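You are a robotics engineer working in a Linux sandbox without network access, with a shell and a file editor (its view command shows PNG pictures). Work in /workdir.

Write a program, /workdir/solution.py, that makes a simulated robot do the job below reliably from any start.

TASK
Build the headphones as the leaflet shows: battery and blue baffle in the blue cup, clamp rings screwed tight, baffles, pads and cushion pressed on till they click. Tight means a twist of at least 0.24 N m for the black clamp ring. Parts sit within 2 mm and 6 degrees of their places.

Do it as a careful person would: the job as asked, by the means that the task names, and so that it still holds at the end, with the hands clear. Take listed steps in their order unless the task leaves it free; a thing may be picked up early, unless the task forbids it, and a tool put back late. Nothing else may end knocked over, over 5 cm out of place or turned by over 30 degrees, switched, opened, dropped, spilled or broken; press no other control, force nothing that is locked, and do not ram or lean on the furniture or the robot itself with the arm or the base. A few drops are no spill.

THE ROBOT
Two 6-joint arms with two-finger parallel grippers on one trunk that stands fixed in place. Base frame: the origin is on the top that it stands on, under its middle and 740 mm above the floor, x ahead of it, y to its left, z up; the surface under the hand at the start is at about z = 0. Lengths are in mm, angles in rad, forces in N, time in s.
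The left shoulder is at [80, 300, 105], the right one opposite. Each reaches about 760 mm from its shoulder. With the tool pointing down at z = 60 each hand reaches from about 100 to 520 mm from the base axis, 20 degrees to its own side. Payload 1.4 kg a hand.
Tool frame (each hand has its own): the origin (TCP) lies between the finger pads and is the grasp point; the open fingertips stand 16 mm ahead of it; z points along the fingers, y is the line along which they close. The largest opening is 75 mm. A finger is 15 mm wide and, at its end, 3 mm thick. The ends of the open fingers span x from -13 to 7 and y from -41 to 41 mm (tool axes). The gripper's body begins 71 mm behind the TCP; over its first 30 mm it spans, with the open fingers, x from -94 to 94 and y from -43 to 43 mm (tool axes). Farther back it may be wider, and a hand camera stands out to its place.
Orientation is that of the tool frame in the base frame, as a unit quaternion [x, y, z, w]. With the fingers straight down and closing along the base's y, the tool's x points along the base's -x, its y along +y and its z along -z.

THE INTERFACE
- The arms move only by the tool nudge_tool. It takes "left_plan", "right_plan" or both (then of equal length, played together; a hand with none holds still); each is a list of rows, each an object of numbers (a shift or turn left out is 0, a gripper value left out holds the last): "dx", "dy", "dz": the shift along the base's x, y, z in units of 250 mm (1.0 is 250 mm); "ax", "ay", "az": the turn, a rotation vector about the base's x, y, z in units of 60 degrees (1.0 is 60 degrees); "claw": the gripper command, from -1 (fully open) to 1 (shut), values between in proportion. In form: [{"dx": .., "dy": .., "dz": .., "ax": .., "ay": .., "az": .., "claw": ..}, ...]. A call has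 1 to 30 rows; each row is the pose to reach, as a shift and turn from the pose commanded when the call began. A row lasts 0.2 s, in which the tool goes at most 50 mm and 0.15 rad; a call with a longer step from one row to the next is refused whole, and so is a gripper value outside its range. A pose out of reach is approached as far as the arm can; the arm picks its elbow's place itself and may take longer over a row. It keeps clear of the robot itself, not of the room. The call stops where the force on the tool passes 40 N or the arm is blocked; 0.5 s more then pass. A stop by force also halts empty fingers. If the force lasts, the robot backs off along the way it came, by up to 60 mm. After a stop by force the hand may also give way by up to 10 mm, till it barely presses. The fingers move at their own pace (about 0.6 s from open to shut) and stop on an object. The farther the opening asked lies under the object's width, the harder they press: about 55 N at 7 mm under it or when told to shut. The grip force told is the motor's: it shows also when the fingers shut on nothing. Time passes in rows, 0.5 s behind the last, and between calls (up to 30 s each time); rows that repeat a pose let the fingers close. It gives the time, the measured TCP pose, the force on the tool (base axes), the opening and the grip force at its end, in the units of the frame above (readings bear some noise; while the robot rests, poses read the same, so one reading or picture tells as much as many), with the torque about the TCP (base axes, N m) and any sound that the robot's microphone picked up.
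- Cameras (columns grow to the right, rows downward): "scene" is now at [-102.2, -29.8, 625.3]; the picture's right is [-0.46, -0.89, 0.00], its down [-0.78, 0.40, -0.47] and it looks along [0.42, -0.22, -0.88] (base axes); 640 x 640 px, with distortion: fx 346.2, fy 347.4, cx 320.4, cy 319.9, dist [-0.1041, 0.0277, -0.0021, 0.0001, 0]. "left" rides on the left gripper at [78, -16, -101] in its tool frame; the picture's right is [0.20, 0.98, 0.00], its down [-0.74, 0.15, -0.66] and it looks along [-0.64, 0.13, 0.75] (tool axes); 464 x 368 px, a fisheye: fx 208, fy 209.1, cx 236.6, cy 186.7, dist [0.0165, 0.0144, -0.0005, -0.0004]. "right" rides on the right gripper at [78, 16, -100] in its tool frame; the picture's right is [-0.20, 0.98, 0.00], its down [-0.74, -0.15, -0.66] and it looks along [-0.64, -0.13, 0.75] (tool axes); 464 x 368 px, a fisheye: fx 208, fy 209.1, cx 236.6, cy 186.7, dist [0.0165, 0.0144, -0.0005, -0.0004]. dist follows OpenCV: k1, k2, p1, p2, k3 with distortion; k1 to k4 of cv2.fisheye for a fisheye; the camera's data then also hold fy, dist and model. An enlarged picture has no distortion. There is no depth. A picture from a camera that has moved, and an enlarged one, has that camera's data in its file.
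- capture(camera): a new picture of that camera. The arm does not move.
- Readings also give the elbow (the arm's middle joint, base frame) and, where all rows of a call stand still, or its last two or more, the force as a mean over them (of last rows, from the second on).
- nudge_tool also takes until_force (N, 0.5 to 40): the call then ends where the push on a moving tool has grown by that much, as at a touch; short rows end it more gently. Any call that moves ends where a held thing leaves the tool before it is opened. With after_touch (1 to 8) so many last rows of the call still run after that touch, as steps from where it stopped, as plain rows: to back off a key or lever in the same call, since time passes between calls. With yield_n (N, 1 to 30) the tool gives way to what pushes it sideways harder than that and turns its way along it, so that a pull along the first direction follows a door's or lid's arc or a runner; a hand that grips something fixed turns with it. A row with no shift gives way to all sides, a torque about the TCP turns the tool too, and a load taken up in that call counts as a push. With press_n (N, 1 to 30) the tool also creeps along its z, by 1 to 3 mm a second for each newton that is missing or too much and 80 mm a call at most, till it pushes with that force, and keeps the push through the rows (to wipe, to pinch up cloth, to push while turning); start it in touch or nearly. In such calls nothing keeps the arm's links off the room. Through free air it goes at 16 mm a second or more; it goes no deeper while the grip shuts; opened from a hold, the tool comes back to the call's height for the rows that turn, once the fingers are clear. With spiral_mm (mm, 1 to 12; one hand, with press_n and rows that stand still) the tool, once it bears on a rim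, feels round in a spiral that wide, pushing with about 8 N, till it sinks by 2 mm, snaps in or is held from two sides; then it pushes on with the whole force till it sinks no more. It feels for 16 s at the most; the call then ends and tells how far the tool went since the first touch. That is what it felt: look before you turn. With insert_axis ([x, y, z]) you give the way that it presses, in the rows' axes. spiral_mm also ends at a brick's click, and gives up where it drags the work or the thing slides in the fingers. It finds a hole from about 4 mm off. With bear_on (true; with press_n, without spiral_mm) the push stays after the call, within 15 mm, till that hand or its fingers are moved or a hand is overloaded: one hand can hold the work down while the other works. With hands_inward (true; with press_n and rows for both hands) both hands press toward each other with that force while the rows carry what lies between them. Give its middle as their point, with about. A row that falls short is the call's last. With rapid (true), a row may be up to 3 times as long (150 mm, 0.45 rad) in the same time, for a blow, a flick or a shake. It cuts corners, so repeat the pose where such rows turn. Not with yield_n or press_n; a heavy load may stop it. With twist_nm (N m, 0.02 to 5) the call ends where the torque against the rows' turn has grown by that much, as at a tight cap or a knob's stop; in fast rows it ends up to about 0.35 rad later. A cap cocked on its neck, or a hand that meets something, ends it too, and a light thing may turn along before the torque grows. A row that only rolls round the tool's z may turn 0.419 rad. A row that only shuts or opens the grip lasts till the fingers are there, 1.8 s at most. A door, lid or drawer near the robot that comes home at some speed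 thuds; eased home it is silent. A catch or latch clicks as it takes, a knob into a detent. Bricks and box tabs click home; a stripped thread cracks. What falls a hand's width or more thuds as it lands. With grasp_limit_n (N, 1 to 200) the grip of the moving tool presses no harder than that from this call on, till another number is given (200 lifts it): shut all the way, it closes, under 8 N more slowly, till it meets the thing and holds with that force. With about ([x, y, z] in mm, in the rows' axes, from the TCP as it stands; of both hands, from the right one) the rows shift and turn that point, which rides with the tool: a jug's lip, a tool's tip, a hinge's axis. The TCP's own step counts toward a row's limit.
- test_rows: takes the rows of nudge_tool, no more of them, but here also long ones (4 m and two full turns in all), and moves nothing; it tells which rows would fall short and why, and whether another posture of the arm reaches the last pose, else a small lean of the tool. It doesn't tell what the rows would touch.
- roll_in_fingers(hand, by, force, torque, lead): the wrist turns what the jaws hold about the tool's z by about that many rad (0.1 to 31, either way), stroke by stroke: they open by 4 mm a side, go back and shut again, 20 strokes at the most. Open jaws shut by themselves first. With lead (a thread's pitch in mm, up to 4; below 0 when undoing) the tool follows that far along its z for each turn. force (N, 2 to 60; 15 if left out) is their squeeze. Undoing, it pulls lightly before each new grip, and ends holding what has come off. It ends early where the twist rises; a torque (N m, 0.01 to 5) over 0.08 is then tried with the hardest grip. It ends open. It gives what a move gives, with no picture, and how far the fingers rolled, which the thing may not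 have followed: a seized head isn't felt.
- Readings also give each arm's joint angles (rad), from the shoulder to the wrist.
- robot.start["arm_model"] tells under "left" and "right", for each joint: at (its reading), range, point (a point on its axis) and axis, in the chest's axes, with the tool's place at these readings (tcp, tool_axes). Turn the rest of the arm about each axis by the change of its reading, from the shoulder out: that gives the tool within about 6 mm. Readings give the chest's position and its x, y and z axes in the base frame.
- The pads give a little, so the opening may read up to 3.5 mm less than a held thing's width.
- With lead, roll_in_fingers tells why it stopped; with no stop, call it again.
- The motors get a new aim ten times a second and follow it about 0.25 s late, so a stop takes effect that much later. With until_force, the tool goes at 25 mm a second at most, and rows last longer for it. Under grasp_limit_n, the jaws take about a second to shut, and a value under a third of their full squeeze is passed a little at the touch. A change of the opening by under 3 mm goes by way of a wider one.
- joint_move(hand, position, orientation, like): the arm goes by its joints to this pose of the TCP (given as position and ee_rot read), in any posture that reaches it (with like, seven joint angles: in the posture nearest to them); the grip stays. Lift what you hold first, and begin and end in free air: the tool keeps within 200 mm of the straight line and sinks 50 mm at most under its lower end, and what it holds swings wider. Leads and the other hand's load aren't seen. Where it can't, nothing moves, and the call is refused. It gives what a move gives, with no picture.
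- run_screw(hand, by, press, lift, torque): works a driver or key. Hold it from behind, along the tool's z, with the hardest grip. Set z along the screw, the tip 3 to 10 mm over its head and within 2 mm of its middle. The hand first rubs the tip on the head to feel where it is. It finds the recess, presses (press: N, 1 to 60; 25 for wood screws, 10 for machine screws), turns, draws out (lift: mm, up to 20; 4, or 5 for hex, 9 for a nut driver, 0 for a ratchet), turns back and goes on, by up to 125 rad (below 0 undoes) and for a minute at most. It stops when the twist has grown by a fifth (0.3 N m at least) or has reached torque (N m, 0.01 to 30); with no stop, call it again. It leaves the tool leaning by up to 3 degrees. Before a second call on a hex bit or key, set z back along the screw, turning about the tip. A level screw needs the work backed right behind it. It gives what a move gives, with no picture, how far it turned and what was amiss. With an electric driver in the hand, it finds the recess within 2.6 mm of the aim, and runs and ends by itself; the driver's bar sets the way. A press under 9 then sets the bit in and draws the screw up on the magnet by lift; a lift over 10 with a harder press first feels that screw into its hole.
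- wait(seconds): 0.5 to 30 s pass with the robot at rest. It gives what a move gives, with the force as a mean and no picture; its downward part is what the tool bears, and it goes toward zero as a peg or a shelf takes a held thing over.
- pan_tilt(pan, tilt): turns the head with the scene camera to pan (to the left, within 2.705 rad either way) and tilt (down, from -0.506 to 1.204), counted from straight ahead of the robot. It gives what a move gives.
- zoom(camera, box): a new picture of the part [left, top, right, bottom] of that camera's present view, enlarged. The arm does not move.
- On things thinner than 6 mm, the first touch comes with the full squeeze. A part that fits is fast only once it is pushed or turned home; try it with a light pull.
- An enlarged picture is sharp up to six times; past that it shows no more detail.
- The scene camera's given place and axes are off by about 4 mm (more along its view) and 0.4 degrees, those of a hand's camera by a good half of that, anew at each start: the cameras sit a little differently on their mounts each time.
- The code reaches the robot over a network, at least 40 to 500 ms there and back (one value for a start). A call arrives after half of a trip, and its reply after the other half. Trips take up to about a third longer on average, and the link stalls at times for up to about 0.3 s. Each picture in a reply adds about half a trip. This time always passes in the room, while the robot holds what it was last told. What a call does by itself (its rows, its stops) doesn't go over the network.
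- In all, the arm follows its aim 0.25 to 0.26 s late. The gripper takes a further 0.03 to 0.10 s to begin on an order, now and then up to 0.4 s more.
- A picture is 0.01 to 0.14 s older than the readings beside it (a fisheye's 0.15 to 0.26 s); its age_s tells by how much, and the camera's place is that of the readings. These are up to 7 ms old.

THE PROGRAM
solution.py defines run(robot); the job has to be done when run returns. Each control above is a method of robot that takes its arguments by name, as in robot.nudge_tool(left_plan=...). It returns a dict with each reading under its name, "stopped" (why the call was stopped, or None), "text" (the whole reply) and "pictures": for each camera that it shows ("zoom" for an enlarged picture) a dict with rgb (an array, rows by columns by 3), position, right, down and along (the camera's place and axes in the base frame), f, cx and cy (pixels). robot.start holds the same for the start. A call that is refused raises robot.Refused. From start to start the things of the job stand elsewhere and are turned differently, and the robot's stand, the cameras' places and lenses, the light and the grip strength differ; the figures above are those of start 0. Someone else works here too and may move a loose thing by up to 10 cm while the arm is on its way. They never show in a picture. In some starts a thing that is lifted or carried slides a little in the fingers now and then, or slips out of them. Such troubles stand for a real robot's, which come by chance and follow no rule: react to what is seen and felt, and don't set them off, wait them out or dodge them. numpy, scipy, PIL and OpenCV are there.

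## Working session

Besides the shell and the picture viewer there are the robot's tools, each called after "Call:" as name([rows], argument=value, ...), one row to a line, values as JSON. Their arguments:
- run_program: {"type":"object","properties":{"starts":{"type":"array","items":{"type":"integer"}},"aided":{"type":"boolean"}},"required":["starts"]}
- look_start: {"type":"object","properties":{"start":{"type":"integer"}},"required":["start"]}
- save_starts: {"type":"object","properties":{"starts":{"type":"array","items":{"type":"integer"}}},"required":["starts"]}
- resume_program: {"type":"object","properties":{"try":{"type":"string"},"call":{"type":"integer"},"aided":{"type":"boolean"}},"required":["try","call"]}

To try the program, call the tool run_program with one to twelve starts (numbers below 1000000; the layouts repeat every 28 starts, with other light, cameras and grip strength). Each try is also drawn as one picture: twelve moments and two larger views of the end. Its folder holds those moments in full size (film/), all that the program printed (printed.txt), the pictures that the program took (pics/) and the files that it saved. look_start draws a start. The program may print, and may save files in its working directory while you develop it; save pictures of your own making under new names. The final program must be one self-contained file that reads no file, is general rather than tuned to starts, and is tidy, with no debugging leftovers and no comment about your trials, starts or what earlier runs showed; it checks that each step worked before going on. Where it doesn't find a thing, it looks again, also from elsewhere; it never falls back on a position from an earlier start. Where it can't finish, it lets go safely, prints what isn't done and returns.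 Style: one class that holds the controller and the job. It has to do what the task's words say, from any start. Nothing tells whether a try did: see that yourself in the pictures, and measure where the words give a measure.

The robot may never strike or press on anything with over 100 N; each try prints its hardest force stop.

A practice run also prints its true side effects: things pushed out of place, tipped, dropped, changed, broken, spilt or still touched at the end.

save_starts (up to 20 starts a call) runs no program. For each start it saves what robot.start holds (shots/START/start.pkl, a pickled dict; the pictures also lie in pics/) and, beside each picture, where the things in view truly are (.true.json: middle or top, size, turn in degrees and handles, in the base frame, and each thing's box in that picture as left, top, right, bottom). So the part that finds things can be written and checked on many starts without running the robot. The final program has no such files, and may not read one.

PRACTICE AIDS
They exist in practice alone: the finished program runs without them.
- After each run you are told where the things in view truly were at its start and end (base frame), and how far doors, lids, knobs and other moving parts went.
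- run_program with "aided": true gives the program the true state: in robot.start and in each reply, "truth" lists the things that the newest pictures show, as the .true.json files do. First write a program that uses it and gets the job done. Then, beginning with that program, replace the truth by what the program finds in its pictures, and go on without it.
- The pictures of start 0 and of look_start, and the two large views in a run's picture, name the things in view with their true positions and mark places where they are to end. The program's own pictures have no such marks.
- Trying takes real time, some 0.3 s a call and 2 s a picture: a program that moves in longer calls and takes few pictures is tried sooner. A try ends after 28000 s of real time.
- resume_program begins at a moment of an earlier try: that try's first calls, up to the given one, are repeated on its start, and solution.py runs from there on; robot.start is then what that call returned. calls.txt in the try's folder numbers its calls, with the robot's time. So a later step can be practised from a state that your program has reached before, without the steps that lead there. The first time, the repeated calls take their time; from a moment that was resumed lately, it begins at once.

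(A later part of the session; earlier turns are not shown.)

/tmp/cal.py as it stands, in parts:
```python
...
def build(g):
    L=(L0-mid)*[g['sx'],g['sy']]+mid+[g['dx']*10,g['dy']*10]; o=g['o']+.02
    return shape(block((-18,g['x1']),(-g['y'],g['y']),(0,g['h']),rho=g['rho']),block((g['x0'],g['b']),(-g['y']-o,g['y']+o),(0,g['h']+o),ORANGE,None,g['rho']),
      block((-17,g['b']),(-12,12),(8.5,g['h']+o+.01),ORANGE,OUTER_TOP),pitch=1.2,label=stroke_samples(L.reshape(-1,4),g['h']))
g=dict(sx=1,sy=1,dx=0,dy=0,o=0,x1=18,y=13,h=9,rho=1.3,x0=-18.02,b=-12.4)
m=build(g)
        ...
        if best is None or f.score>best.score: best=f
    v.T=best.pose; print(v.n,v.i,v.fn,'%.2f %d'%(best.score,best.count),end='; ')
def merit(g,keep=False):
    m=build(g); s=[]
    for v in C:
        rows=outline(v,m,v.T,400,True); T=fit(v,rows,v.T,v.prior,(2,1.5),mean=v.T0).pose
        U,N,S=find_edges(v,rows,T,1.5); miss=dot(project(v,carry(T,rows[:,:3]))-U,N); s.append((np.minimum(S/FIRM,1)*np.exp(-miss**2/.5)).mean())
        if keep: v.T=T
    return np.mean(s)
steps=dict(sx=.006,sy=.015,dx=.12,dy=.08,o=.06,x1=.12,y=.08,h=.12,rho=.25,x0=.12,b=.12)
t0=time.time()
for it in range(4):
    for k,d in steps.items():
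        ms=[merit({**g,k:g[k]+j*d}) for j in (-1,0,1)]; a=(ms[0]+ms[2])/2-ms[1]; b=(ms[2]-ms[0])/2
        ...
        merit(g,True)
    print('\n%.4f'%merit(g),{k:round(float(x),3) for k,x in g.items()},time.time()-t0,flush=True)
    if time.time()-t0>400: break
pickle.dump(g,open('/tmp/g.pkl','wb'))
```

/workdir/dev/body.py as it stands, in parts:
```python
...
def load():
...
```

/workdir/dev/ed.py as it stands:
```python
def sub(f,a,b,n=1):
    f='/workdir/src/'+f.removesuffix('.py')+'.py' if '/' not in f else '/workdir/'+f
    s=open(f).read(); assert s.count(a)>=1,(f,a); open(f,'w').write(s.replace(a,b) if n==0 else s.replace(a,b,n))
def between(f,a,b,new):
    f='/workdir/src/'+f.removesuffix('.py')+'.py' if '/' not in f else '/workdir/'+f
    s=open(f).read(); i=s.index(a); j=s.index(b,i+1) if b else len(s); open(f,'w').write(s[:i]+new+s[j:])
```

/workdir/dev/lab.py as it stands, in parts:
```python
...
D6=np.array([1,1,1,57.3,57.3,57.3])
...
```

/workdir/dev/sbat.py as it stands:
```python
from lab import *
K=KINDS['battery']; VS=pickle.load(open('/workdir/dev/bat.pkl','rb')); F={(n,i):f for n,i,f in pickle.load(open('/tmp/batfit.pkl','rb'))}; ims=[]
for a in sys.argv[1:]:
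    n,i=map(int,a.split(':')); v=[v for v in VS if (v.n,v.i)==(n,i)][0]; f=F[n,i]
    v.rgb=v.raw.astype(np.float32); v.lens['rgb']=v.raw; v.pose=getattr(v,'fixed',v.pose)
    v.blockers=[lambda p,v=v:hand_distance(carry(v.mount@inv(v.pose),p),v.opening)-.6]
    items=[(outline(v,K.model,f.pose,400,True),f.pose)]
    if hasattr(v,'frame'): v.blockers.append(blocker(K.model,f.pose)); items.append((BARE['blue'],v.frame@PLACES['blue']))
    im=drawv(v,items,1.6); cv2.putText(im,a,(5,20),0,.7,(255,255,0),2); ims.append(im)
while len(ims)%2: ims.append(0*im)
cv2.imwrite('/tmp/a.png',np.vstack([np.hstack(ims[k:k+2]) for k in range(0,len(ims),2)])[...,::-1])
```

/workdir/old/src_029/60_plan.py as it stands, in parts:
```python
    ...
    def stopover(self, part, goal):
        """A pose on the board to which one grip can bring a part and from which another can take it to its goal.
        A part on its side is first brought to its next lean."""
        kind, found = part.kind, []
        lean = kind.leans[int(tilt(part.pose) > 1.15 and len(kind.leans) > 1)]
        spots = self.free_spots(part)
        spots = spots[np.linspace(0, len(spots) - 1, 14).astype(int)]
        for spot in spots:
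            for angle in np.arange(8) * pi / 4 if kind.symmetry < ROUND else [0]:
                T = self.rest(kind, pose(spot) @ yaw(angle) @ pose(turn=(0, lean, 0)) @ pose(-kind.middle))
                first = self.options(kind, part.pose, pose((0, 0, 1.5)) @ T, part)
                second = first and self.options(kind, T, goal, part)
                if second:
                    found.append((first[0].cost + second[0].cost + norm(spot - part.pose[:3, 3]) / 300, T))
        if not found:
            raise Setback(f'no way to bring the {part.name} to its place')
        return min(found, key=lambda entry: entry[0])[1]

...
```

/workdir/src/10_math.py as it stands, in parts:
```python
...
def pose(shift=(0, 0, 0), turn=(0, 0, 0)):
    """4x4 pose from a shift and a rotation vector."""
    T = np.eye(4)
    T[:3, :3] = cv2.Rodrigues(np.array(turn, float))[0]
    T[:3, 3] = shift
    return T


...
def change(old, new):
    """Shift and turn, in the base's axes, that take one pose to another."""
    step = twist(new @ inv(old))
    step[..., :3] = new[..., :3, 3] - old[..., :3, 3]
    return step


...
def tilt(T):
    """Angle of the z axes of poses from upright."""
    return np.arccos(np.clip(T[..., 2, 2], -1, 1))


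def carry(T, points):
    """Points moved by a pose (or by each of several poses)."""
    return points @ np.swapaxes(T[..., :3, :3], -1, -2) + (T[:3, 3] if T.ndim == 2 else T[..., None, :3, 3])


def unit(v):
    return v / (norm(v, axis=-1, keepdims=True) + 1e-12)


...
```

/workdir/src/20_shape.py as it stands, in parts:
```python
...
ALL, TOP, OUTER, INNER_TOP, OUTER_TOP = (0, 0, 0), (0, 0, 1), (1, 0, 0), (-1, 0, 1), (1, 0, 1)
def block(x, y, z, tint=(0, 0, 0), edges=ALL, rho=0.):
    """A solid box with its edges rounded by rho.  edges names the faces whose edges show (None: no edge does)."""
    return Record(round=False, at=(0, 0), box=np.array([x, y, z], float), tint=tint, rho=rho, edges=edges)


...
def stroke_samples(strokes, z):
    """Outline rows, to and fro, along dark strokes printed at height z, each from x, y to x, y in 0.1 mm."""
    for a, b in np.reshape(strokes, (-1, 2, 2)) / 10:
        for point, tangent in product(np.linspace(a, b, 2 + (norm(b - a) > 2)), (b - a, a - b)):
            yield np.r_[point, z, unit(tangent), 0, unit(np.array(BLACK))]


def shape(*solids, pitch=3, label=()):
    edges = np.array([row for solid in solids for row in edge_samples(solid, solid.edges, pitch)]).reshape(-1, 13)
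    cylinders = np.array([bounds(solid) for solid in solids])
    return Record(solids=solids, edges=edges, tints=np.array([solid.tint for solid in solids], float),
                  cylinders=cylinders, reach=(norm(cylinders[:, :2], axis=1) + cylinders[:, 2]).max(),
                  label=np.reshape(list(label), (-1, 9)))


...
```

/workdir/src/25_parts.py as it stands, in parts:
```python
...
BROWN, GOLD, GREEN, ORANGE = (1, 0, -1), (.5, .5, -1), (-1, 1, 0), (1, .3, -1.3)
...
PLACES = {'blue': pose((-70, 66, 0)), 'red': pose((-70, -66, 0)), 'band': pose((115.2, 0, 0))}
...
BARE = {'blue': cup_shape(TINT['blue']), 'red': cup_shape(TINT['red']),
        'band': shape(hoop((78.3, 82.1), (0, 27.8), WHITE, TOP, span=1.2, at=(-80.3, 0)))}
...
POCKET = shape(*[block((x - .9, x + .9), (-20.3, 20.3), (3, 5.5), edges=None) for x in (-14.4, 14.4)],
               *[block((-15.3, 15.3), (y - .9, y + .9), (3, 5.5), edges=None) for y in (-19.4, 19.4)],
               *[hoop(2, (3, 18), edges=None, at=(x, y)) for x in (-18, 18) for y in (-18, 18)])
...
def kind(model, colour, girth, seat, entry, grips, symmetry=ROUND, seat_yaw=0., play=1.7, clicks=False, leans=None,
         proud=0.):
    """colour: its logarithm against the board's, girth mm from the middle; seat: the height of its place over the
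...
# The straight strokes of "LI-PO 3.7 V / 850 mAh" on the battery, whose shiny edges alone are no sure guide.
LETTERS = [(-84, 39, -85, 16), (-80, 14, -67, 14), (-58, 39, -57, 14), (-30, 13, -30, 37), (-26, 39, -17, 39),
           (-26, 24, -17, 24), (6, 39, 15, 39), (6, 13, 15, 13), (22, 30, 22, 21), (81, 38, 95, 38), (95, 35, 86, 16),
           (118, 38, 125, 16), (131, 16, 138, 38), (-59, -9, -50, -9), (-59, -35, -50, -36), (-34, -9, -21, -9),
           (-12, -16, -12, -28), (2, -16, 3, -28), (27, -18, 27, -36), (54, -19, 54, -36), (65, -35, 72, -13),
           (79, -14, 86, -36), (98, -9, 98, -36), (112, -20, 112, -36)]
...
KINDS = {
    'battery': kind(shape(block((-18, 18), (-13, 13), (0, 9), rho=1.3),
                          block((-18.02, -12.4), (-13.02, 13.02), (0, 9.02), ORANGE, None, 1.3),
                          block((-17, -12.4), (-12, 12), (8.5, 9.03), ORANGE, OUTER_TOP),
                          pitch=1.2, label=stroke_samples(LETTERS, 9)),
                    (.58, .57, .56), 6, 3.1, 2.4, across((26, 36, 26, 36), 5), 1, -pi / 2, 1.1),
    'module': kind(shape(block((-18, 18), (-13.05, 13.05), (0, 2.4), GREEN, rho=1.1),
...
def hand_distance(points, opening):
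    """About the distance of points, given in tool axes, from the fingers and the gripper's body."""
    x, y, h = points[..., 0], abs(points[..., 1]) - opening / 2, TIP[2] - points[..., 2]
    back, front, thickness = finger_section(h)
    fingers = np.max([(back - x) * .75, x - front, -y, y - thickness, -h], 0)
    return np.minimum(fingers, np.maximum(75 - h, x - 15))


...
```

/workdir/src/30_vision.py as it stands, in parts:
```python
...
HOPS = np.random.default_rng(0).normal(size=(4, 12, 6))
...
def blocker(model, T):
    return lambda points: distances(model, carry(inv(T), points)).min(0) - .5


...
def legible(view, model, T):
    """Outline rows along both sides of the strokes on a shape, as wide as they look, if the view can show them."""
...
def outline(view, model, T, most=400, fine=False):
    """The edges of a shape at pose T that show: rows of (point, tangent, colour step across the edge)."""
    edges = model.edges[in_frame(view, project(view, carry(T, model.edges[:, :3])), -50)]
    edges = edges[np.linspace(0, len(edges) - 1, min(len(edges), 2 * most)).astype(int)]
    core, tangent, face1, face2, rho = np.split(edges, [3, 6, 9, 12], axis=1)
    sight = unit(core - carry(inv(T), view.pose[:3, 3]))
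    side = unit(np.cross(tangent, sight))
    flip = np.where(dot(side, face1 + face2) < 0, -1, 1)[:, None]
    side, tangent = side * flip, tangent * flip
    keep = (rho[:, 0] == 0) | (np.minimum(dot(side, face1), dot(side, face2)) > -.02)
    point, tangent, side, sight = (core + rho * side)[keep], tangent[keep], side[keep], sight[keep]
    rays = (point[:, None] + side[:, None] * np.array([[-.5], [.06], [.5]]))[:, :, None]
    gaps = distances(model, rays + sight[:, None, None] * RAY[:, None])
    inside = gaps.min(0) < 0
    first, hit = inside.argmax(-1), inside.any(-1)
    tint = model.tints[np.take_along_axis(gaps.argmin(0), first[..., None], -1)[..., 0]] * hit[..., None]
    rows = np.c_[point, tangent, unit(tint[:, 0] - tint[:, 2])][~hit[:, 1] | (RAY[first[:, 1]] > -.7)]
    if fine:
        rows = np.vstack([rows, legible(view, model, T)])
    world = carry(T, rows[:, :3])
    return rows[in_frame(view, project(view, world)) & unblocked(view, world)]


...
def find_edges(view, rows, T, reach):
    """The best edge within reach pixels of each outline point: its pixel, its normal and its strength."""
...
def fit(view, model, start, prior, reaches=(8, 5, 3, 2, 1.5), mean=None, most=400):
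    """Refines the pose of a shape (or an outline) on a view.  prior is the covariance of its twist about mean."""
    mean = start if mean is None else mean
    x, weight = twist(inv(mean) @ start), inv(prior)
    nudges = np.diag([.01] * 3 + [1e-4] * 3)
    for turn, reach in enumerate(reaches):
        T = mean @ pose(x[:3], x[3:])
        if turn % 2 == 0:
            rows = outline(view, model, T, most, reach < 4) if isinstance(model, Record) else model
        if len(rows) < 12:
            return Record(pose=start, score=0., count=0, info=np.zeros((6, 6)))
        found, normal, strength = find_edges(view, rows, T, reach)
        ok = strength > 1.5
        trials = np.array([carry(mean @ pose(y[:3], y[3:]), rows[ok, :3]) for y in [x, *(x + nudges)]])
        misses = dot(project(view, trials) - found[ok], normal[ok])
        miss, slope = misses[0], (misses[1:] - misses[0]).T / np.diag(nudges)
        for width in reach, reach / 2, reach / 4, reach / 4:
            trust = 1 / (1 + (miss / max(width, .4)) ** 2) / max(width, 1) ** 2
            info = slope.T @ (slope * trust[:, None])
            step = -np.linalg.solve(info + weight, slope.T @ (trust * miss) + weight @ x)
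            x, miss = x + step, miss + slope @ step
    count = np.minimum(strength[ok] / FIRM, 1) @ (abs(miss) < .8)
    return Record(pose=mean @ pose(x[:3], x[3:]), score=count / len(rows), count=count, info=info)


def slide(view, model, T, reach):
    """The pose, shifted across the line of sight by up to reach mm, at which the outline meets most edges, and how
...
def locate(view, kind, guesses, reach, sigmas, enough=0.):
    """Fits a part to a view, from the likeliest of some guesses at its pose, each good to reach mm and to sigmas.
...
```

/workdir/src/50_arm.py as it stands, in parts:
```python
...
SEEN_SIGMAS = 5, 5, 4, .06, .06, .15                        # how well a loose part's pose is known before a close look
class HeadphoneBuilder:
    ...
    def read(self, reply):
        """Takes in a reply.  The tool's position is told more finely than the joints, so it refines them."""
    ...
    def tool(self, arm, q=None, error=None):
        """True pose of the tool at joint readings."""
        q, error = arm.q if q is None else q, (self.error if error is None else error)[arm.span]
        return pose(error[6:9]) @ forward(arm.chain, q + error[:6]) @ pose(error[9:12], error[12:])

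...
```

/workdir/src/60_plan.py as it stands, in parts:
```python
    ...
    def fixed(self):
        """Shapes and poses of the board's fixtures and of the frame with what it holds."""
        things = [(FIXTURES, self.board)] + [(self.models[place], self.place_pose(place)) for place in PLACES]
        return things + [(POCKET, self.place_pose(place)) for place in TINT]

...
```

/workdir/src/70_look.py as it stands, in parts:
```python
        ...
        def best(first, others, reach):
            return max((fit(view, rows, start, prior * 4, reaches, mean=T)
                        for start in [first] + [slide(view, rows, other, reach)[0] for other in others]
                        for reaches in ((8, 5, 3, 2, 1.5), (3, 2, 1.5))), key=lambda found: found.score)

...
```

```bash
cd /workdir && export PYTHONPATH=$PYTHONPATH:dev; python3 - <<'E'
s=open('/tmp/cal.py').read()
s=s.replace("(0,g['h']),rho=g['rho'])","(g['z0'],g['h']),rho=g['rho'])").replace("(0,g['h']+o),ORANGE,None,g['rho'])","(g['z0']-o,g['h']+o),ORANGE,None,g['rho'])").replace("L.reshape(-1,4),g['h']))","L.reshape(-1,4),g['h']+g['zt']))").replace("(8.5,g['h']+o+.01)","(8,g['h']+o+.01)")
s=s.replace("g=dict(sx=1,sy=1,dx=0,dy=0,o=0,x1=18,y=13,h=9,rho=1.3,x0=-18.02,b=-12.4)","g=dict(pickle.load(open('/tmp/g.pkl','rb')),z0=0,zt=0)").replace("(-18,g['x1'])","(g['x0']+.02,g['x1'])")
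s=s.replace("b=.12)","b=.1,z0=.15,zt=.1)").replace("range(4)","range(8)").replace("; print(v.n,v.i,v.fn,'%.2f %d'%(best.score,best.count),end='; ')","")
s=s.replace("    print('\\n%.4f'","""    d={k:g[k]-g0[k] for k in g}; ms=[merit({k:g[k]+j*d[k] for k in g}) for j in (0,.7,1.5,3)]; j=(0,.7,1.5,3)[int(np.argmax(ms))]; g={k:g[k]+j*d[k] for k in g}; g['o']=max(g['o'],0); merit(g,True)
    print('%.4f'""").replace("    for k,d in steps.items():","    g0=dict(g)\n    for k,d in steps.items():").replace("pickle.dump(g,open('/tmp/g.pkl'","pickle.dump(g,open('/tmp/g2.pkl'")
open('/tmp/cal2.py','w').write(s)
E
python3 /tmp/cal2.py
```

```text
34
0.7931 {'sx': 0.998, 'sy': 0.991, 'dx': 0.011, 'dy': -0.266, 'o': 0.008, 'x1': 18.117, 'y': 13.03, 'h': 8.612, 'rho': 1.285, 'x0': -17.918, 'b': -12.745, 'z0': -0.018, 'zt': 0.049} 13.606337308883667
0.7964 {'sx': 0.999, 'sy': 0.998, 'dx': -0.005, 'dy': -0.275, 'o': 0.047, 'x1': 18.128, 'y': 13.043, 'h': 8.481, 'rho': 1.131, 'x0': -17.947, 'b': -12.79, 'z0': 0.023, 'zt': 0.152} 28.578952312469482
0.7985 {'sx': 1.0, 'sy': 0.996, 'dx': -0.012, 'dy': -0.268, 'o': 0.0, 'x1': 18.134, 'y': 13.045, 'h': 8.473, 'rho': 1.089, 'x0': -17.957, 'b': -12.791, 'z0': 0.064, 'zt': 0.134} 44.752588987350464
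0.7997 {'sx': 1.001, 'sy': 1.0, 'dx': -0.008, 'dy': -0.263, 'o': 0.02, 'x1': 18.136, 'y': 13.045, 'h': 8.489, 'rho': 1.089, 'x0': -17.959, 'b': -12.794, 'z0': 0.071, 'zt': 0.129} 58.65030789375305
0.7988 {'sx': 1.001, 'sy': 0.994, 'dx': -0.006, 'dy': -0.255, 'o': 0.054, 'x1': 18.134, 'y': 13.045, 'h': 8.483, 'rho': 1.072, 'x0': -17.961, 'b': -12.798, 'z0': 0.064, 'zt': 0.141} 75.67777419090271
0.7997 {'sx': 1.001, 'sy': 0.995, 'dx': -0.01, 'dy': -0.25, 'o': 0.0, 'x1': 18.134, 'y': 13.047, 'h': 8.475, 'rho': 1.071, 'x0': -17.967, 'b': -12.801, 'z0': 0.105, 'zt': 0.135} 93.79896092414856
0.7981 {'sx': 1.001, 'sy': 0.999, 'dx': -0.011, 'dy': -0.262, 'o': 0.041, 'x1': 18.133, 'y': 13.048, 'h': 8.536, 'rho': 1.079, 'x0': -17.969, 'b': -12.803, 'z0': 0.106, 'zt': 0.137} 111.0936222076416
0.8005 {'sx': 1.001, 'sy': 0.996, 'dx': -0.015, 'dy': -0.257, 'o': 0.0, 'x1': 18.13, 'y': 13.047, 'h': 8.511, 'rho': 1.075, 'x0': -17.97, 'b': -12.803, 'z0': 0.101, 'zt': 0.128} 126.86519241333008
```

```bash
cd /workdir && export PYTHONPATH=$PYTHONPATH:dev; python3 - <<'E'
from ed import *
import re,numpy as np,textwrap
s=open('src/25_parts.py').read(); i=s.index('LETTERS = ['); j=s.index(']',i)+1
L=np.array(eval(s[i+10:j])); L[:,1::2]-=3; L[::3,1::2]+=1
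txt=textwrap.fill('LETTERS = ['+', '.join('(%d,_%d,_%d,_%d)'%tuple(r) for r in L)+']',118,subsequent_indent=' '*11).replace('_',' ')
open('src/25_parts.py','w').write(s[:i]+txt+s[j:])
between('src/25_parts.py',"    'battery': kind(","                    (.58, .57",'''    'battery': kind(shape(block((-17.95, 18.1), (-13.03, 13.03), (.1, 8.55), rho=1.1),
                          block((-17.97, -12.8), (-13.05, 13.05), (.08, 8.57), ORANGE, None, 1.1),
                          block((-17, -12.8), (-12, 12), (8, 8.58), ORANGE, OUTER_TOP),
                          pitch=1.2, label=stroke_samples(LETTERS, 8.65)),
''')
E
cat > dev/tbat.py <<'E'
from lab import *
K=KINDS['battery']; VS=pickle.load(open('/workdir/dev/bat.pkl','rb')); ims=[]; R={}
for v in VS:
    v.rgb=cv2.GaussianBlur(v.raw.astype(np.float32),(0,0),.7); v.softened={}; v.lens['rgb']=v.raw
    v.blockers=[lambda p,v=v:hand_distance(carry(v.mount@inv(v.pose),p),v.opening)-.6]
    t0=time.time(); dz=None
    if v.fn=='see':
        if not hasattr(v,'found'): continue
        f=locate(v,K,[v.guess],14,SEEN_SIGMAS,.82); old=v.found; x=''
    elif v.fn=='lift':
        old=v.found; T=v.tool@v.held; f=locate(v,K,[T],5,(1.5,1.5,1.5,.04,.04,.04)); x=(change(T,f.pose)*D6).round(1)
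    elif v.fn=='watch' and hasattr(v,'fixed'):
        v.pose=v.fixed; S=v.frame@PLACES['blue']@K.seat
        v.blockers.append(blocker(BARE['blue'],v.frame@PLACES['blue']));v.blockers.append(blocker(POCKET,v.frame@PLACES['blue']))
        if v.opening>60: f=locate(v,K,[S,pose((0,0,K.entry))@S],6,(2,2,2,.05,.05,.05)); old=S
        else: old=v.fixed@inv(v.mount)@v.held; f=locate(v,K,[old],6,(1.5,1.5,1.5,.05,.05,.05))
        dz=carry(f.pose,np.array([0,0,4.5]))[2]-v.t['centre'][2]; x='dz truth %.1f'%dz
    else: continue
    dt=np.degrees(tilt(f.pose))-v.t['tilt']; key=v.fn+('open' if v.opening>60 else ''); R.setdefault(key,[]).append((dt,dz or 0,f.score,time.time()-t0))
    if abs(dt)>1.3 or abs(dz or 0)>1.2 or f.score<.72 or len(sys.argv)>1: print(v.n,v.i,key,'%.2f %d'%(f.score,f.count),(change(old,f.pose)*D6).round(1),'tilt %.1f/%d'%(np.degrees(tilt(f.pose)),v.t['tilt']),x)
    v.new=f
for k,r in R.items(): r=np.array(r); print(k,'mean',r.mean(0),'sd',r.std(0))
pickle.dump([(v.n,v.i,getattr(v,'new',None)) for v in VS],open('/tmp/batfit.pkl','wb'))
E
python3 dev/tbat.py
```

```text
115 90 watchopen 0.86 160 [ 0.5  2.1 -3.3  2.5  0.9 -0.2] tilt 2.7/0 dz truth -3.7
116 67 watch 0.91 196 [ 0.5 -0.3 -0.4 -1.1 -2.3 -0.9] tilt 2.5/1 dz truth 1.3
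116 77 watch 0.88 190 [ 1.8  0.1 -2.1 -0.8  2.4 -0.6] tilt 2.7/4 dz truth 0.9
117 73 watch 0.80 155 [ 0.1 -0.9  1.4 -1.1  0.4 -0.4] tilt 1.7/1 dz truth 1.8
117 78 watch 0.80 154 [-0.8 -0.1  0.2  0.6 -0.2 -0.7] tilt 0.9/2 dz truth 1.6
117 87 watch 0.81 157 [-0.8 -0.3  0.5 -0.3 -0.6 -1. ] tilt 0.9/1 dz truth 1.7
117 104 watchopen 0.31 73 [-2.  -2.7  1.6 -0.7  0.1  0.1] tilt 0.7/0 dz truth 4.2
117 108 see 0.80 194 [-5.2 -4.7 11.1  1.3 -0.6 -0.2] tilt 1.5/0 
117 110 see 0.79 192 [ 0.2  0.2 -0.4  0.4 -4.1 -0.7] tilt 4.1/0 
117 120 watch 0.48 93 [-0.3 -1.3  0.4  3.7  0.3  0.8] tilt 3.5/5 dz truth -3.2
117 122 watch 0.46 78 [-0.8  0.2 -0.2  1.4  1.4  0.8] tilt 2.1/5 dz truth -4.5
117 125 watch 0.87 142 [ 0.1 -0.9  0.8  5.1 -0.1 -0.3] tilt 5.2/2 dz truth -3.6
117 128 watch 0.86 138 [ 0.  -0.8  0.7  5.1 -0.  -0.4] tilt 5.1/2 dz truth -3.8
117 133 watchopen 0.90 170 [-0.4 -0.8 -3.7 -1.8 -0.8  1.4] tilt 2.0/5 dz truth -5.1
117 137 watchopen 0.87 194 [ 0.7 -3.9  0.2 -3.9 -0.2  1.6] tilt 3.9/5 dz truth -1.2
117 153 watchopen 0.86 192 [ 0.9 -3.8  0.  -3.9 -0.4  1.8] tilt 4.0/5 dz truth -1.4
117 157 watchopen 0.86 191 [ 0.8 -3.9  0.1 -4.1 -0.4  1.7] tilt 4.1/5 dz truth -1.3
118 73 watch 0.91 197 [-0.1 -0.3  0.6 -1.7 -0.9 -1.4] tilt 1.7/1 dz truth 1.7
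121 72 watch 0.92 183 [-1.5  2.2  3.3  3.   0.9 -0.5] tilt 3.1/4 dz truth -1.4
121 74 watch 0.92 182 [-1.4  2.   3.   2.8  0.9 -0.7] tilt 3.1/4 dz truth -1.9
121 102 watch 0.95 195 [ 0.1  1.6  2.6  2.8  0.  -0.2] tilt 2.6/4 dz truth -0.7
121 111 watchopen 0.89 192 [ 0.6  2.  -0.2  3.3  0.1 -0.4] tilt 3.3/5 dz truth -1.6
125 86 watch 0.93 204 [ 0.2 -0.4  0.1 -1.7 -1.6 -1.1] tilt 2.4/1 dz truth 1.2
128 61 see 0.71 34 [-0.8 16.9 -8.4  0.8  2.3  0.1] tilt 2.5/0 
136 85 watchopen 0.95 209 [ 0.6 -0.7 -1.2 -0.5 -0.1  0.1] tilt 0.5/0 dz truth -1.6
138 94 watch 0.91 161 [-0.   0.9  1.6  2.   0.9 -0.5] tilt 2.0/3 dz truth -1.7
138 97 watch 0.89 164 [-0.   0.7  1.3  1.8  1.  -0.5] tilt 1.9/3 dz truth -2.0
138 102 watchopen 0.92 203 [-0.   1.7  0.2  4.1  0.3 -0.6] tilt 4.1/5 dz truth -1.3
see mean [0.53 0.   0.92 0.33] sd [0.84 0.   0.06 0.19]
lift mean [0.37 0.   0.86 0.37] sd [0.34 0.   0.03 0.04]
watch mean [-0.05 -0.3   0.88  0.23] sd [1.03 1.33 0.09 0.04]
watchopen mean [-0.11 -0.97  0.87  0.29] sd [1.15 1.58 0.13 0.04]
```

```bash
cd /workdir && export PYTHONPATH=$PYTHONPATH:dev; python3 - <<'E'
from ed import *
between('src/30_vision.py',"    letters, sight, rough =","    return fit(view, kind.model, best.pose, prior, (3, 2, 1.5), mean=T)",'''    letters = legible(view, kind.model, best.pose)
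    for depth, hop in zip((0, 2, -2, 4, -4, 0, 1, -1, 3, -3) * (len(letters) > 0), HOPS[1]):
        start = pose(depth * unit(T[:3, 3] - view.pose[:3, 3])) @ (best.pose if depth else T) @ pose(turn=hop[3:] * .025)
        other = fit(view, kind.model, slide(view, letters, start, 3)[0], prior, (3.9, 3, 2, 1.5), mean=T)
        best = max(best, other, key=lambda found: found.score)
''')
E
python3 dev/tbat.py; python3 dev/sbat.py 117:104 117:120 117:128 117:133
```

```text
115 90 watchopen 0.84 157 [ 0.5  2.1 -3.3  2.5  0.7 -0.2] tilt 2.6/0 dz truth -3.7
116 67 watch 0.91 196 [ 0.5 -0.3 -0.4 -1.1 -2.3 -0.9] tilt 2.6/1 dz truth 1.3
117 73 watch 0.80 155 [ 0.1 -0.8  1.3 -1.   0.6 -0.4] tilt 1.7/1 dz truth 1.8
117 78 watch 0.81 156 [-0.9 -0.1  0.2  0.6 -0.2 -0.7] tilt 0.9/2 dz truth 1.6
117 87 watch 0.78 153 [-0.9 -0.3  0.5 -0.3 -0.5 -1. ] tilt 0.9/1 dz truth 1.7
117 104 watchopen 0.31 73 [-2.  -2.7  1.6 -0.7  0.1  0.1] tilt 0.7/0 dz truth 4.2
117 108 see 0.79 193 [-5.2 -4.7 11.1  1.3 -0.7 -0.2] tilt 1.5/0 
117 110 see 0.79 192 [ 0.2  0.2 -0.4  0.4 -4.2 -0.7] tilt 4.2/0 
117 120 watch 0.78 154 [-0.1 -2.5  1.4  8.1 -0.5 -0.2] tilt 7.8/5 dz truth -2.3
117 122 watch 0.84 140 [-0.5 -1.3  0.3  8.7  0.6 -0.1] tilt 8.5/5 dz truth -4.0
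117 125 watch 0.87 142 [ 0.1 -0.9  0.8  5.1 -0.  -0.3] tilt 5.2/2 dz truth -3.6
117 128 watch 0.86 138 [ 0.  -0.8  0.7  5.1 -0.1 -0.4] tilt 5.1/2 dz truth -3.8
117 133 watchopen 0.90 169 [-0.4 -0.8 -3.7 -1.8 -0.9  1.4] tilt 2.0/5 dz truth -5.1
117 153 watchopen 0.86 192 [ 0.9 -3.8  0.  -3.9 -0.5  1.7] tilt 3.9/5 dz truth -1.4
117 157 watchopen 0.86 191 [ 0.9 -3.8  0.1 -4.  -0.3  1.7] tilt 4.0/5 dz truth -1.3
118 73 watch 0.92 198 [-0.1 -0.3  0.6 -1.7 -0.9 -1.3] tilt 1.7/1 dz truth 1.7
121 72 watch 0.93 185 [-1.4  2.2  3.3  3.   0.8 -0.5] tilt 3.1/4 dz truth -1.4
121 74 watch 0.92 183 [-1.4  2.1  3.1  2.8  0.9 -0.7] tilt 3.1/4 dz truth -1.8
121 102 watch 0.95 195 [ 0.1  1.6  2.6  2.8  0.  -0.2] tilt 2.6/4 dz truth -0.7
121 111 watchopen 0.89 192 [ 0.6  2.  -0.2  3.3  0.1 -0.4] tilt 3.3/5 dz truth -1.6
125 86 watch 0.93 204 [ 0.2 -0.4  0.1 -1.7 -1.6 -1.1] tilt 2.4/1 dz truth 1.2
128 61 see 0.81 26 [-4.3 12.2 -5.8  0.8 -2.7 -0. ] tilt 2.8/0 
136 85 watchopen 0.95 209 [ 0.6 -0.7 -1.2 -0.5 -0.1  0.1] tilt 0.5/0 dz truth -1.6
138 94 watch 0.92 163 [-0.   0.9  1.6  2.1  1.  -0.6] tilt 2.1/3 dz truth -1.7
138 97 watch 0.89 171 [-0.   0.8  1.4  1.9  0.9 -0.6] tilt 1.9/3 dz truth -1.9
138 102 watchopen 0.91 202 [-0.   1.7  0.1  4.   0.2 -0.6] tilt 4.0/5 dz truth -1.3
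see mean [0.55 0.   0.93 0.47] sd [0.87 0.   0.05 0.23]
lift mean [0.38 0.   0.86 0.55] sd [0.35 0.   0.04 0.08]
watch mean [ 0.15 -0.27  0.89  0.35] sd [1.11 1.27 0.05 0.05]
watchopen mean [-0.13 -0.98  0.87  0.45] sd [1.14 1.58 0.13 0.05]
```

View /tmp/a.png

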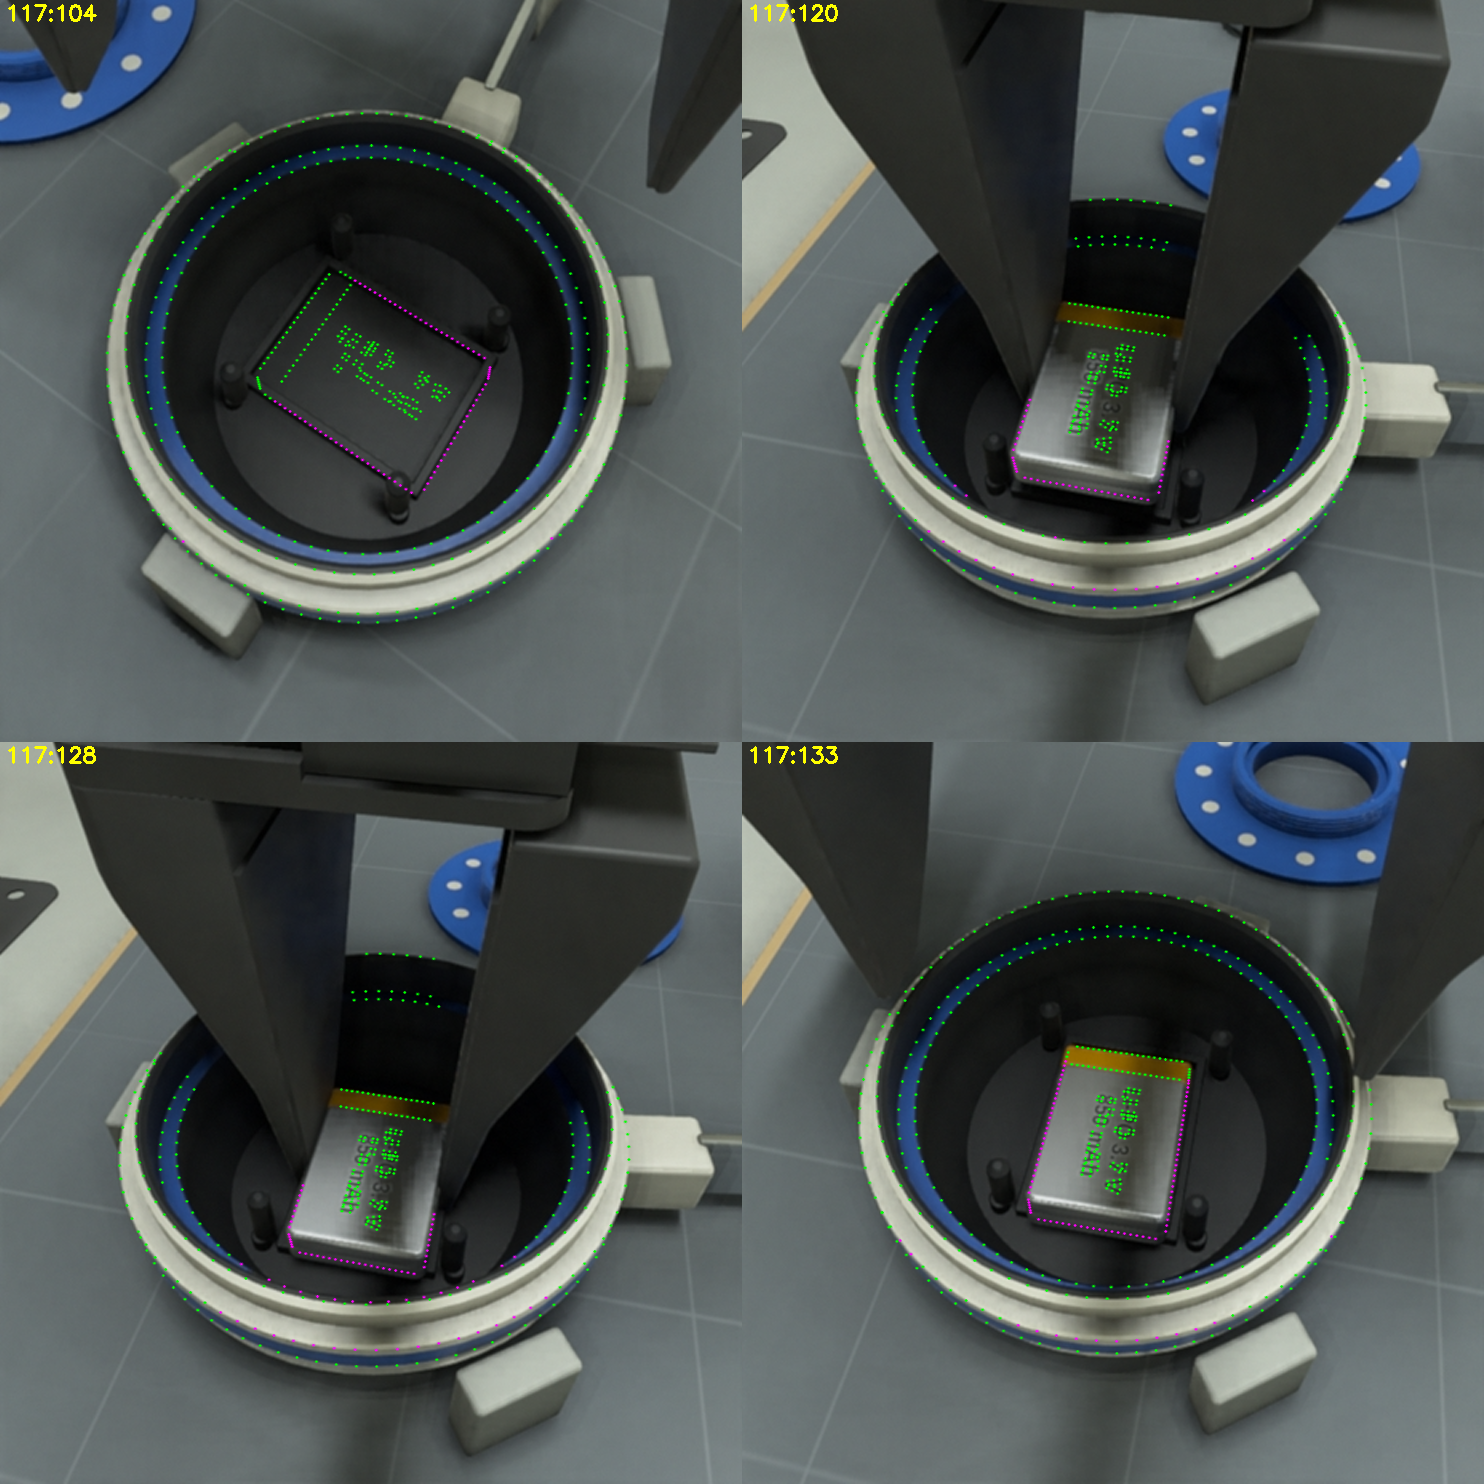

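```bash
cd /workdir && export PYTHONPATH=$PYTHONPATH:dev; python3 - <<'E'
from ed import *
sub('src/30_vision.py','''    if fine:
        rows = np.vstack([rows, legible(view, model, T)])
''','''    letters = legible(view, model, T)
    if fine and len(letters):               # then the edges without a tint of their own can be done without
        rows = np.vstack([rows[rows[:, 6:].any(1)], letters])
''')
E
python3 dev/tbat.py
```

```text
116 77 watch 0.92 137 [ 1.9  0.  -2.  -1.   2.1 -0.5] tilt 2.4/4 dz truth 1.0
117 67 lift 0.94 140 [-0.4  1.2 -1.   0.1  0.4  0.3] tilt 1.5/0 [-0.   1.   0.6 -0.6  0.1  0.1]
117 78 watch 0.89 132 [-0.8  0.3 -0.2  0.8 -0.7 -0.9] tilt 1.4/2 dz truth 1.2
117 104 watchopen 0.11 17 [ 6.1 -2.9  2.   0.8  1.5  1. ] tilt 1.7/0 dz truth 4.6
117 110 see 0.93 148 [-1.5 -0.9  2.3  0.7 -1.6  0.2] tilt 1.8/0 
117 114 lift 0.89 132 [-2.9 -1.9 -0.5  1.6 -2.  -0.4] tilt 2.4/0 [-0.9 -0.5  1.5  1.  -2.4  0.1]
117 118 watch 0.93 139 [ 0.1 -2.7 -1.5  3.4  0.8 -0.5] tilt 3.7/1 dz truth -3.4
117 120 watch 0.88 131 [-0.4 -1.5  0.4  8.8  0.3  0. ] tilt 8.5/5 dz truth -3.3
117 122 watch 0.86 128 [-0.5 -1.5  0.5  8.6  0.6  0.2] tilt 8.4/5 dz truth -3.8
117 125 watch 0.88 131 [-0.  -0.6  0.4  5.4  0.1 -0.2] tilt 5.5/2 dz truth -4.0
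117 128 watch 0.87 129 [-0.1 -0.7  0.5  5.2  0.5 -0. ] tilt 5.3/2 dz truth -4.1
117 133 watchopen 0.95 151 [-0.3 -2.  -1.8 -2.9 -0.4  1.3] tilt 2.9/5 dz truth -3.2
117 137 watchopen 0.94 151 [ 1.2 -3.4 -1.2 -2.8 -0.1  1.7] tilt 2.8/5 dz truth -2.6
117 141 watchopen 0.94 151 [ 0.9 -3.8 -0.  -3.8 -0.3  1.6] tilt 3.8/5 dz truth -1.4
117 145 watchopen 0.95 152 [ 0.9 -3.8  0.  -3.9 -0.3  1.6] tilt 3.9/5 dz truth -1.4
117 149 watchopen 0.94 149 [ 0.9 -3.8  0.1 -3.9 -0.4  1.7] tilt 3.9/5 dz truth -1.4
117 153 watchopen 0.93 151 [ 1.2 -3.4 -1.3 -2.9  0.1  1.8] tilt 2.9/5 dz truth -2.7
117 157 watchopen 0.95 152 [ 0.8 -3.8  0.1 -4.  -0.1  1.6] tilt 4.0/5 dz truth -1.3
121 72 watch 0.92 155 [-1.4  2.1  3.1  2.8  0.7 -0.4] tilt 2.9/4 dz truth -1.7
121 74 watch 0.90 151 [-1.3  1.8  2.7  2.5  0.5 -0.4] tilt 2.7/4 dz truth -2.2
121 79 watchopen 0.94 154 [-2.3  2.9  2.1 -0.6  0.7 -0.3] tilt 0.9/0 dz truth -1.3
121 83 watchopen 0.93 175 [-1.6  3.8  2.   1.5 -0.5  0.6] tilt 1.6/0 dz truth -1.4
121 98 watch 0.93 155 [ 0.   1.7  2.7  2.8  0.9 -0.4] tilt 2.9/4 dz truth -1.4
121 102 watch 0.94 152 [ 0.1  1.3  2.   2.4  0.6 -0.5] tilt 2.4/4 dz truth -1.2
121 111 watchopen 0.89 145 [ 0.4  1.9  0.3  2.4  0.4 -0.1] tilt 2.4/5 dz truth -1.1
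128 61 see 0.11 9 [ 7.9 15.8 -9.8  3.4 -4.  14.5] tilt 5.2/0 
138 94 watch 0.93 136 [ 0.1  0.7  1.3  1.8  0.8 -0.4] tilt 1.7/3 dz truth -2.0
138 97 watch 0.90 133 [ 0.1  0.8  1.4  1.9  0.6 -0.5] tilt 1.8/3 dz truth -1.9
138 102 watchopen 0.96 161 [-0.1  1.7  0.2  3.8  0.5 -0.7] tilt 3.8/5 dz truth -1.2
see mean [0.74 0.   0.91 0.37] sd [0.93 0.   0.15 0.13]
lift mean [0.62 0.   0.89 0.51] sd [0.62 0.   0.03 0.05]
watch mean [-0.14 -0.57  0.92  0.26] sd [1.17 1.27 0.03 0.04]
watchopen mean [-0.27 -0.79  0.9   0.34] sd [1.29 1.49 0.17 0.05]
```

```bash
cd /workdir && export PYTHONPATH=$PYTHONPATH:dev; python3 - <<'E'
from ed import *
sub('src/30_vision.py','''            trust = 1 / (1 + (miss / max(width, .4)) ** 2) / max(width, 1) ** 2
''','''            trust = 1 / (1 + (miss / max(width, .4)) ** 2) / max(width, 1) ** 2 * GAIN
''')
sub('src/30_vision.py','''        found, normal, strength = find_edges(view, rows, T, reach)
''','''        found, normal, strength = find_edges(view, rows, T, reach)
        GAIN = float(os.environ.get('G', 1)) if reach < 3 else 1
''')
E
for g in 4 16; do G=$g python3 dev/tbat.py > /tmp/o$g & done; wait; tail -4 /tmp/o4; cat /tmp/o16
```

```text
see mean [0.75 0.   0.91 0.37] sd [0.97 0.   0.16 0.18]
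lift mean [0.59 0.   0.89 0.52] sd [0.49 0.   0.02 0.11]
watch mean [ 0.13 -0.76  0.92  0.28] sd [1.13 1.12 0.03 0.06]
watchopen mean [-0.08 -1.08  0.9   0.35] sd [1.39 0.93 0.17 0.07]
113 95 watchopen 0.94 148 [ 0.5  0.3 -0.2  1.4  0.1 -0.5] tilt 1.4/0 dz truth -0.6
114 79 watch 0.82 133 [ 0.1 -1.6 -1.8 -0.3  1.1 -0.8] tilt 1.0/1 dz truth -1.2
114 84 watchopen 0.90 128 [-0.5 -0.8 -0.7 -0.7  1.9 -0.6] tilt 2.1/0 dz truth -1.1
115 81 watch 0.93 140 [ 0.3  2.3 -2.6  1.9  1.3  0.4] tilt 2.1/1 dz truth -2.6
115 83 watch 0.95 143 [ 0.4  2.6 -3.   2.3  1.6  0.6] tilt 2.6/1 dz truth -2.9
115 85 watch 0.94 142 [ 0.3  1.6 -1.7  1.2  1.   0.1] tilt 1.7/1 dz truth -1.7
115 90 watchopen 0.94 153 [ 0.6  1.2 -1.8  1.6  0.2 -0.2] tilt 1.6/0 dz truth -2.2
116 85 watchopen 0.93 148 [ 0.6  0.7 -0.1  1.7 -0.1  0.1] tilt 1.7/0 dz truth -0.5
117 67 lift 0.94 140 [-0.4  1.2 -1.   0.1  0.4  0.3] tilt 1.5/0 [-0.   1.1  0.6 -0.5  0.1  0.1]
117 71 watch 0.94 140 [-0.5  2.6 -2.7  1.5  0.7  0.3] tilt 1.6/1 dz truth -2.7
117 73 watch 0.92 136 [-0.5  2.7 -2.9  1.6  0.4  0.1] tilt 2.1/1 dz truth -2.4
117 75 watch 0.89 133 [-0.4  1.9 -1.9  0.7  0.7  0.5] tilt 1.1/1 dz truth -1.8
117 78 watch 0.88 132 [-1.2  3.1 -3.4  3.  -1.  -1.1] tilt 3.4/2 dz truth -2.0
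117 81 watch 0.89 134 [-1.1  2.7 -3.   1.9 -1.1 -0.8] tilt 2.2/1 dz truth -1.7
117 84 watch 0.88 132 [-1.1  2.6 -2.9  1.8 -1.2 -1.1] tilt 2.0/1 dz truth -1.7
117 87 watch 0.89 132 [-1.1  3.  -3.3  2.2 -1.  -0.9] tilt 2.0/1 dz truth -2.1
117 104 watchopen 0.15 22 [ 5.6 -9.1  5.6  4.5 -5.   2.2] tilt 6.7/0 dz truth 8.2
117 110 see 0.94 149 [-1.7 -1.1  2.6  0.6 -1.4  0.2] tilt 1.6/0 
117 114 lift 0.93 131 [-3.8 -2.7  1.   1.3 -1.1 -0.4] tilt 1.4/0 [-1.8 -1.3  3.   0.6 -1.5  0.1]
117 118 watch 0.93 139 [ 0.  -2.4 -1.9  3.7  0.9 -0.4] tilt 4.0/1 dz truth -3.8
117 120 watch 0.88 131 [-0.5 -1.1  0.   9.3  0.4  0. ] tilt 9.1/5 dz truth -3.7
117 122 watch 0.87 129 [-0.5 -1.4  0.3  8.8  0.8  0.2] tilt 8.7/5 dz truth -4.0
117 125 watch 0.88 131 [-0.  -0.5  0.3  5.5 -0.  -0.2] tilt 5.6/2 dz truth -4.1
117 128 watch 0.88 130 [-0.1 -0.5  0.3  5.5  0.4  0.2] tilt 5.6/2 dz truth -4.3
117 133 watchopen 0.96 152 [-0.3 -2.5 -1.  -3.4 -0.3  1.5] tilt 3.4/5 dz truth -2.4
117 137 watchopen 0.95 152 [ 1.  -3.6 -0.7 -3.3 -0.1  1.7] tilt 3.3/5 dz truth -2.1
117 141 watchopen 0.94 151 [ 1.  -3.7 -0.4 -3.7 -0.2  1.6] tilt 3.7/5 dz truth -1.8
117 145 watchopen 0.96 153 [ 1.  -3.8 -0.1 -3.9 -0.2  1.7] tilt 3.9/5 dz truth -1.5
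117 149 watchopen 0.96 153 [ 1.  -3.7 -0.3 -3.8 -0.3  1.8] tilt 3.8/5 dz truth -1.7
117 153 watchopen 0.92 148 [ 1.  -3.6 -0.5 -3.6 -0.   1.7] tilt 3.6/5 dz truth -1.9
121 74 watch 0.93 157 [-1.5  2.4  3.6  3.2  1.  -0.6] tilt 3.5/4 dz truth -1.4
121 79 watchopen 0.94 154 [-2.4  3.   2.3 -0.5  1.2 -0.4] tilt 1.3/0 dz truth -1.1
121 83 watchopen 0.93 176 [-1.9  3.8  2.5  1.4  0.1  0.5] tilt 1.4/0 dz truth -0.9
121 111 watchopen 0.90 146 [ 0.4  1.9  0.5  2.5 -0.1 -0.2] tilt 2.5/5 dz truth -0.9
128 61 see 0.11 19 [ 21.2  14.7 -10.    3.    5.7  -0.1] tilt 6.4/0 
128 97 watch 0.94 157 [ 0.2 -1.4 -1.4  0.2  0.2 -0.2] tilt 1.0/2 dz truth -1.3
128 104 watchopen 0.91 133 [-0.1 -1.  -1.3 -0.8  1.1 -1. ] tilt 1.4/0 dz truth -1.7
136 80 watch 0.93 135 [ 0.2 -1.3 -1.4 -0.1  0.5 -0.5] tilt 0.4/1 dz truth -1.4
136 85 watchopen 0.95 134 [ 0.4 -0.5 -0.9 -0.6  0.6  0. ] tilt 0.8/0 dz truth -1.3
138 94 watch 0.92 136 [-0.1  1.2  2.   2.3  1.  -0.5] tilt 2.3/3 dz truth -1.4
138 97 watch 0.90 148 [-0.   1.   1.8  2.2  1.1 -0.7] tilt 2.3/3 dz truth -1.6
see mean [0.79 0.   0.91 0.38] sd [1.13 0.   0.15 0.15]
lift mean [0.57 0.   0.89 0.53] sd [0.45 0.   0.02 0.1 ]
watch mean [ 0.34 -1.09  0.92  0.27] sd [1.21 1.24 0.03 0.06]
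watchopen mean [ 0.33 -0.82  0.9   0.39] sd [1.92 2.05 0.16 0.08]
```

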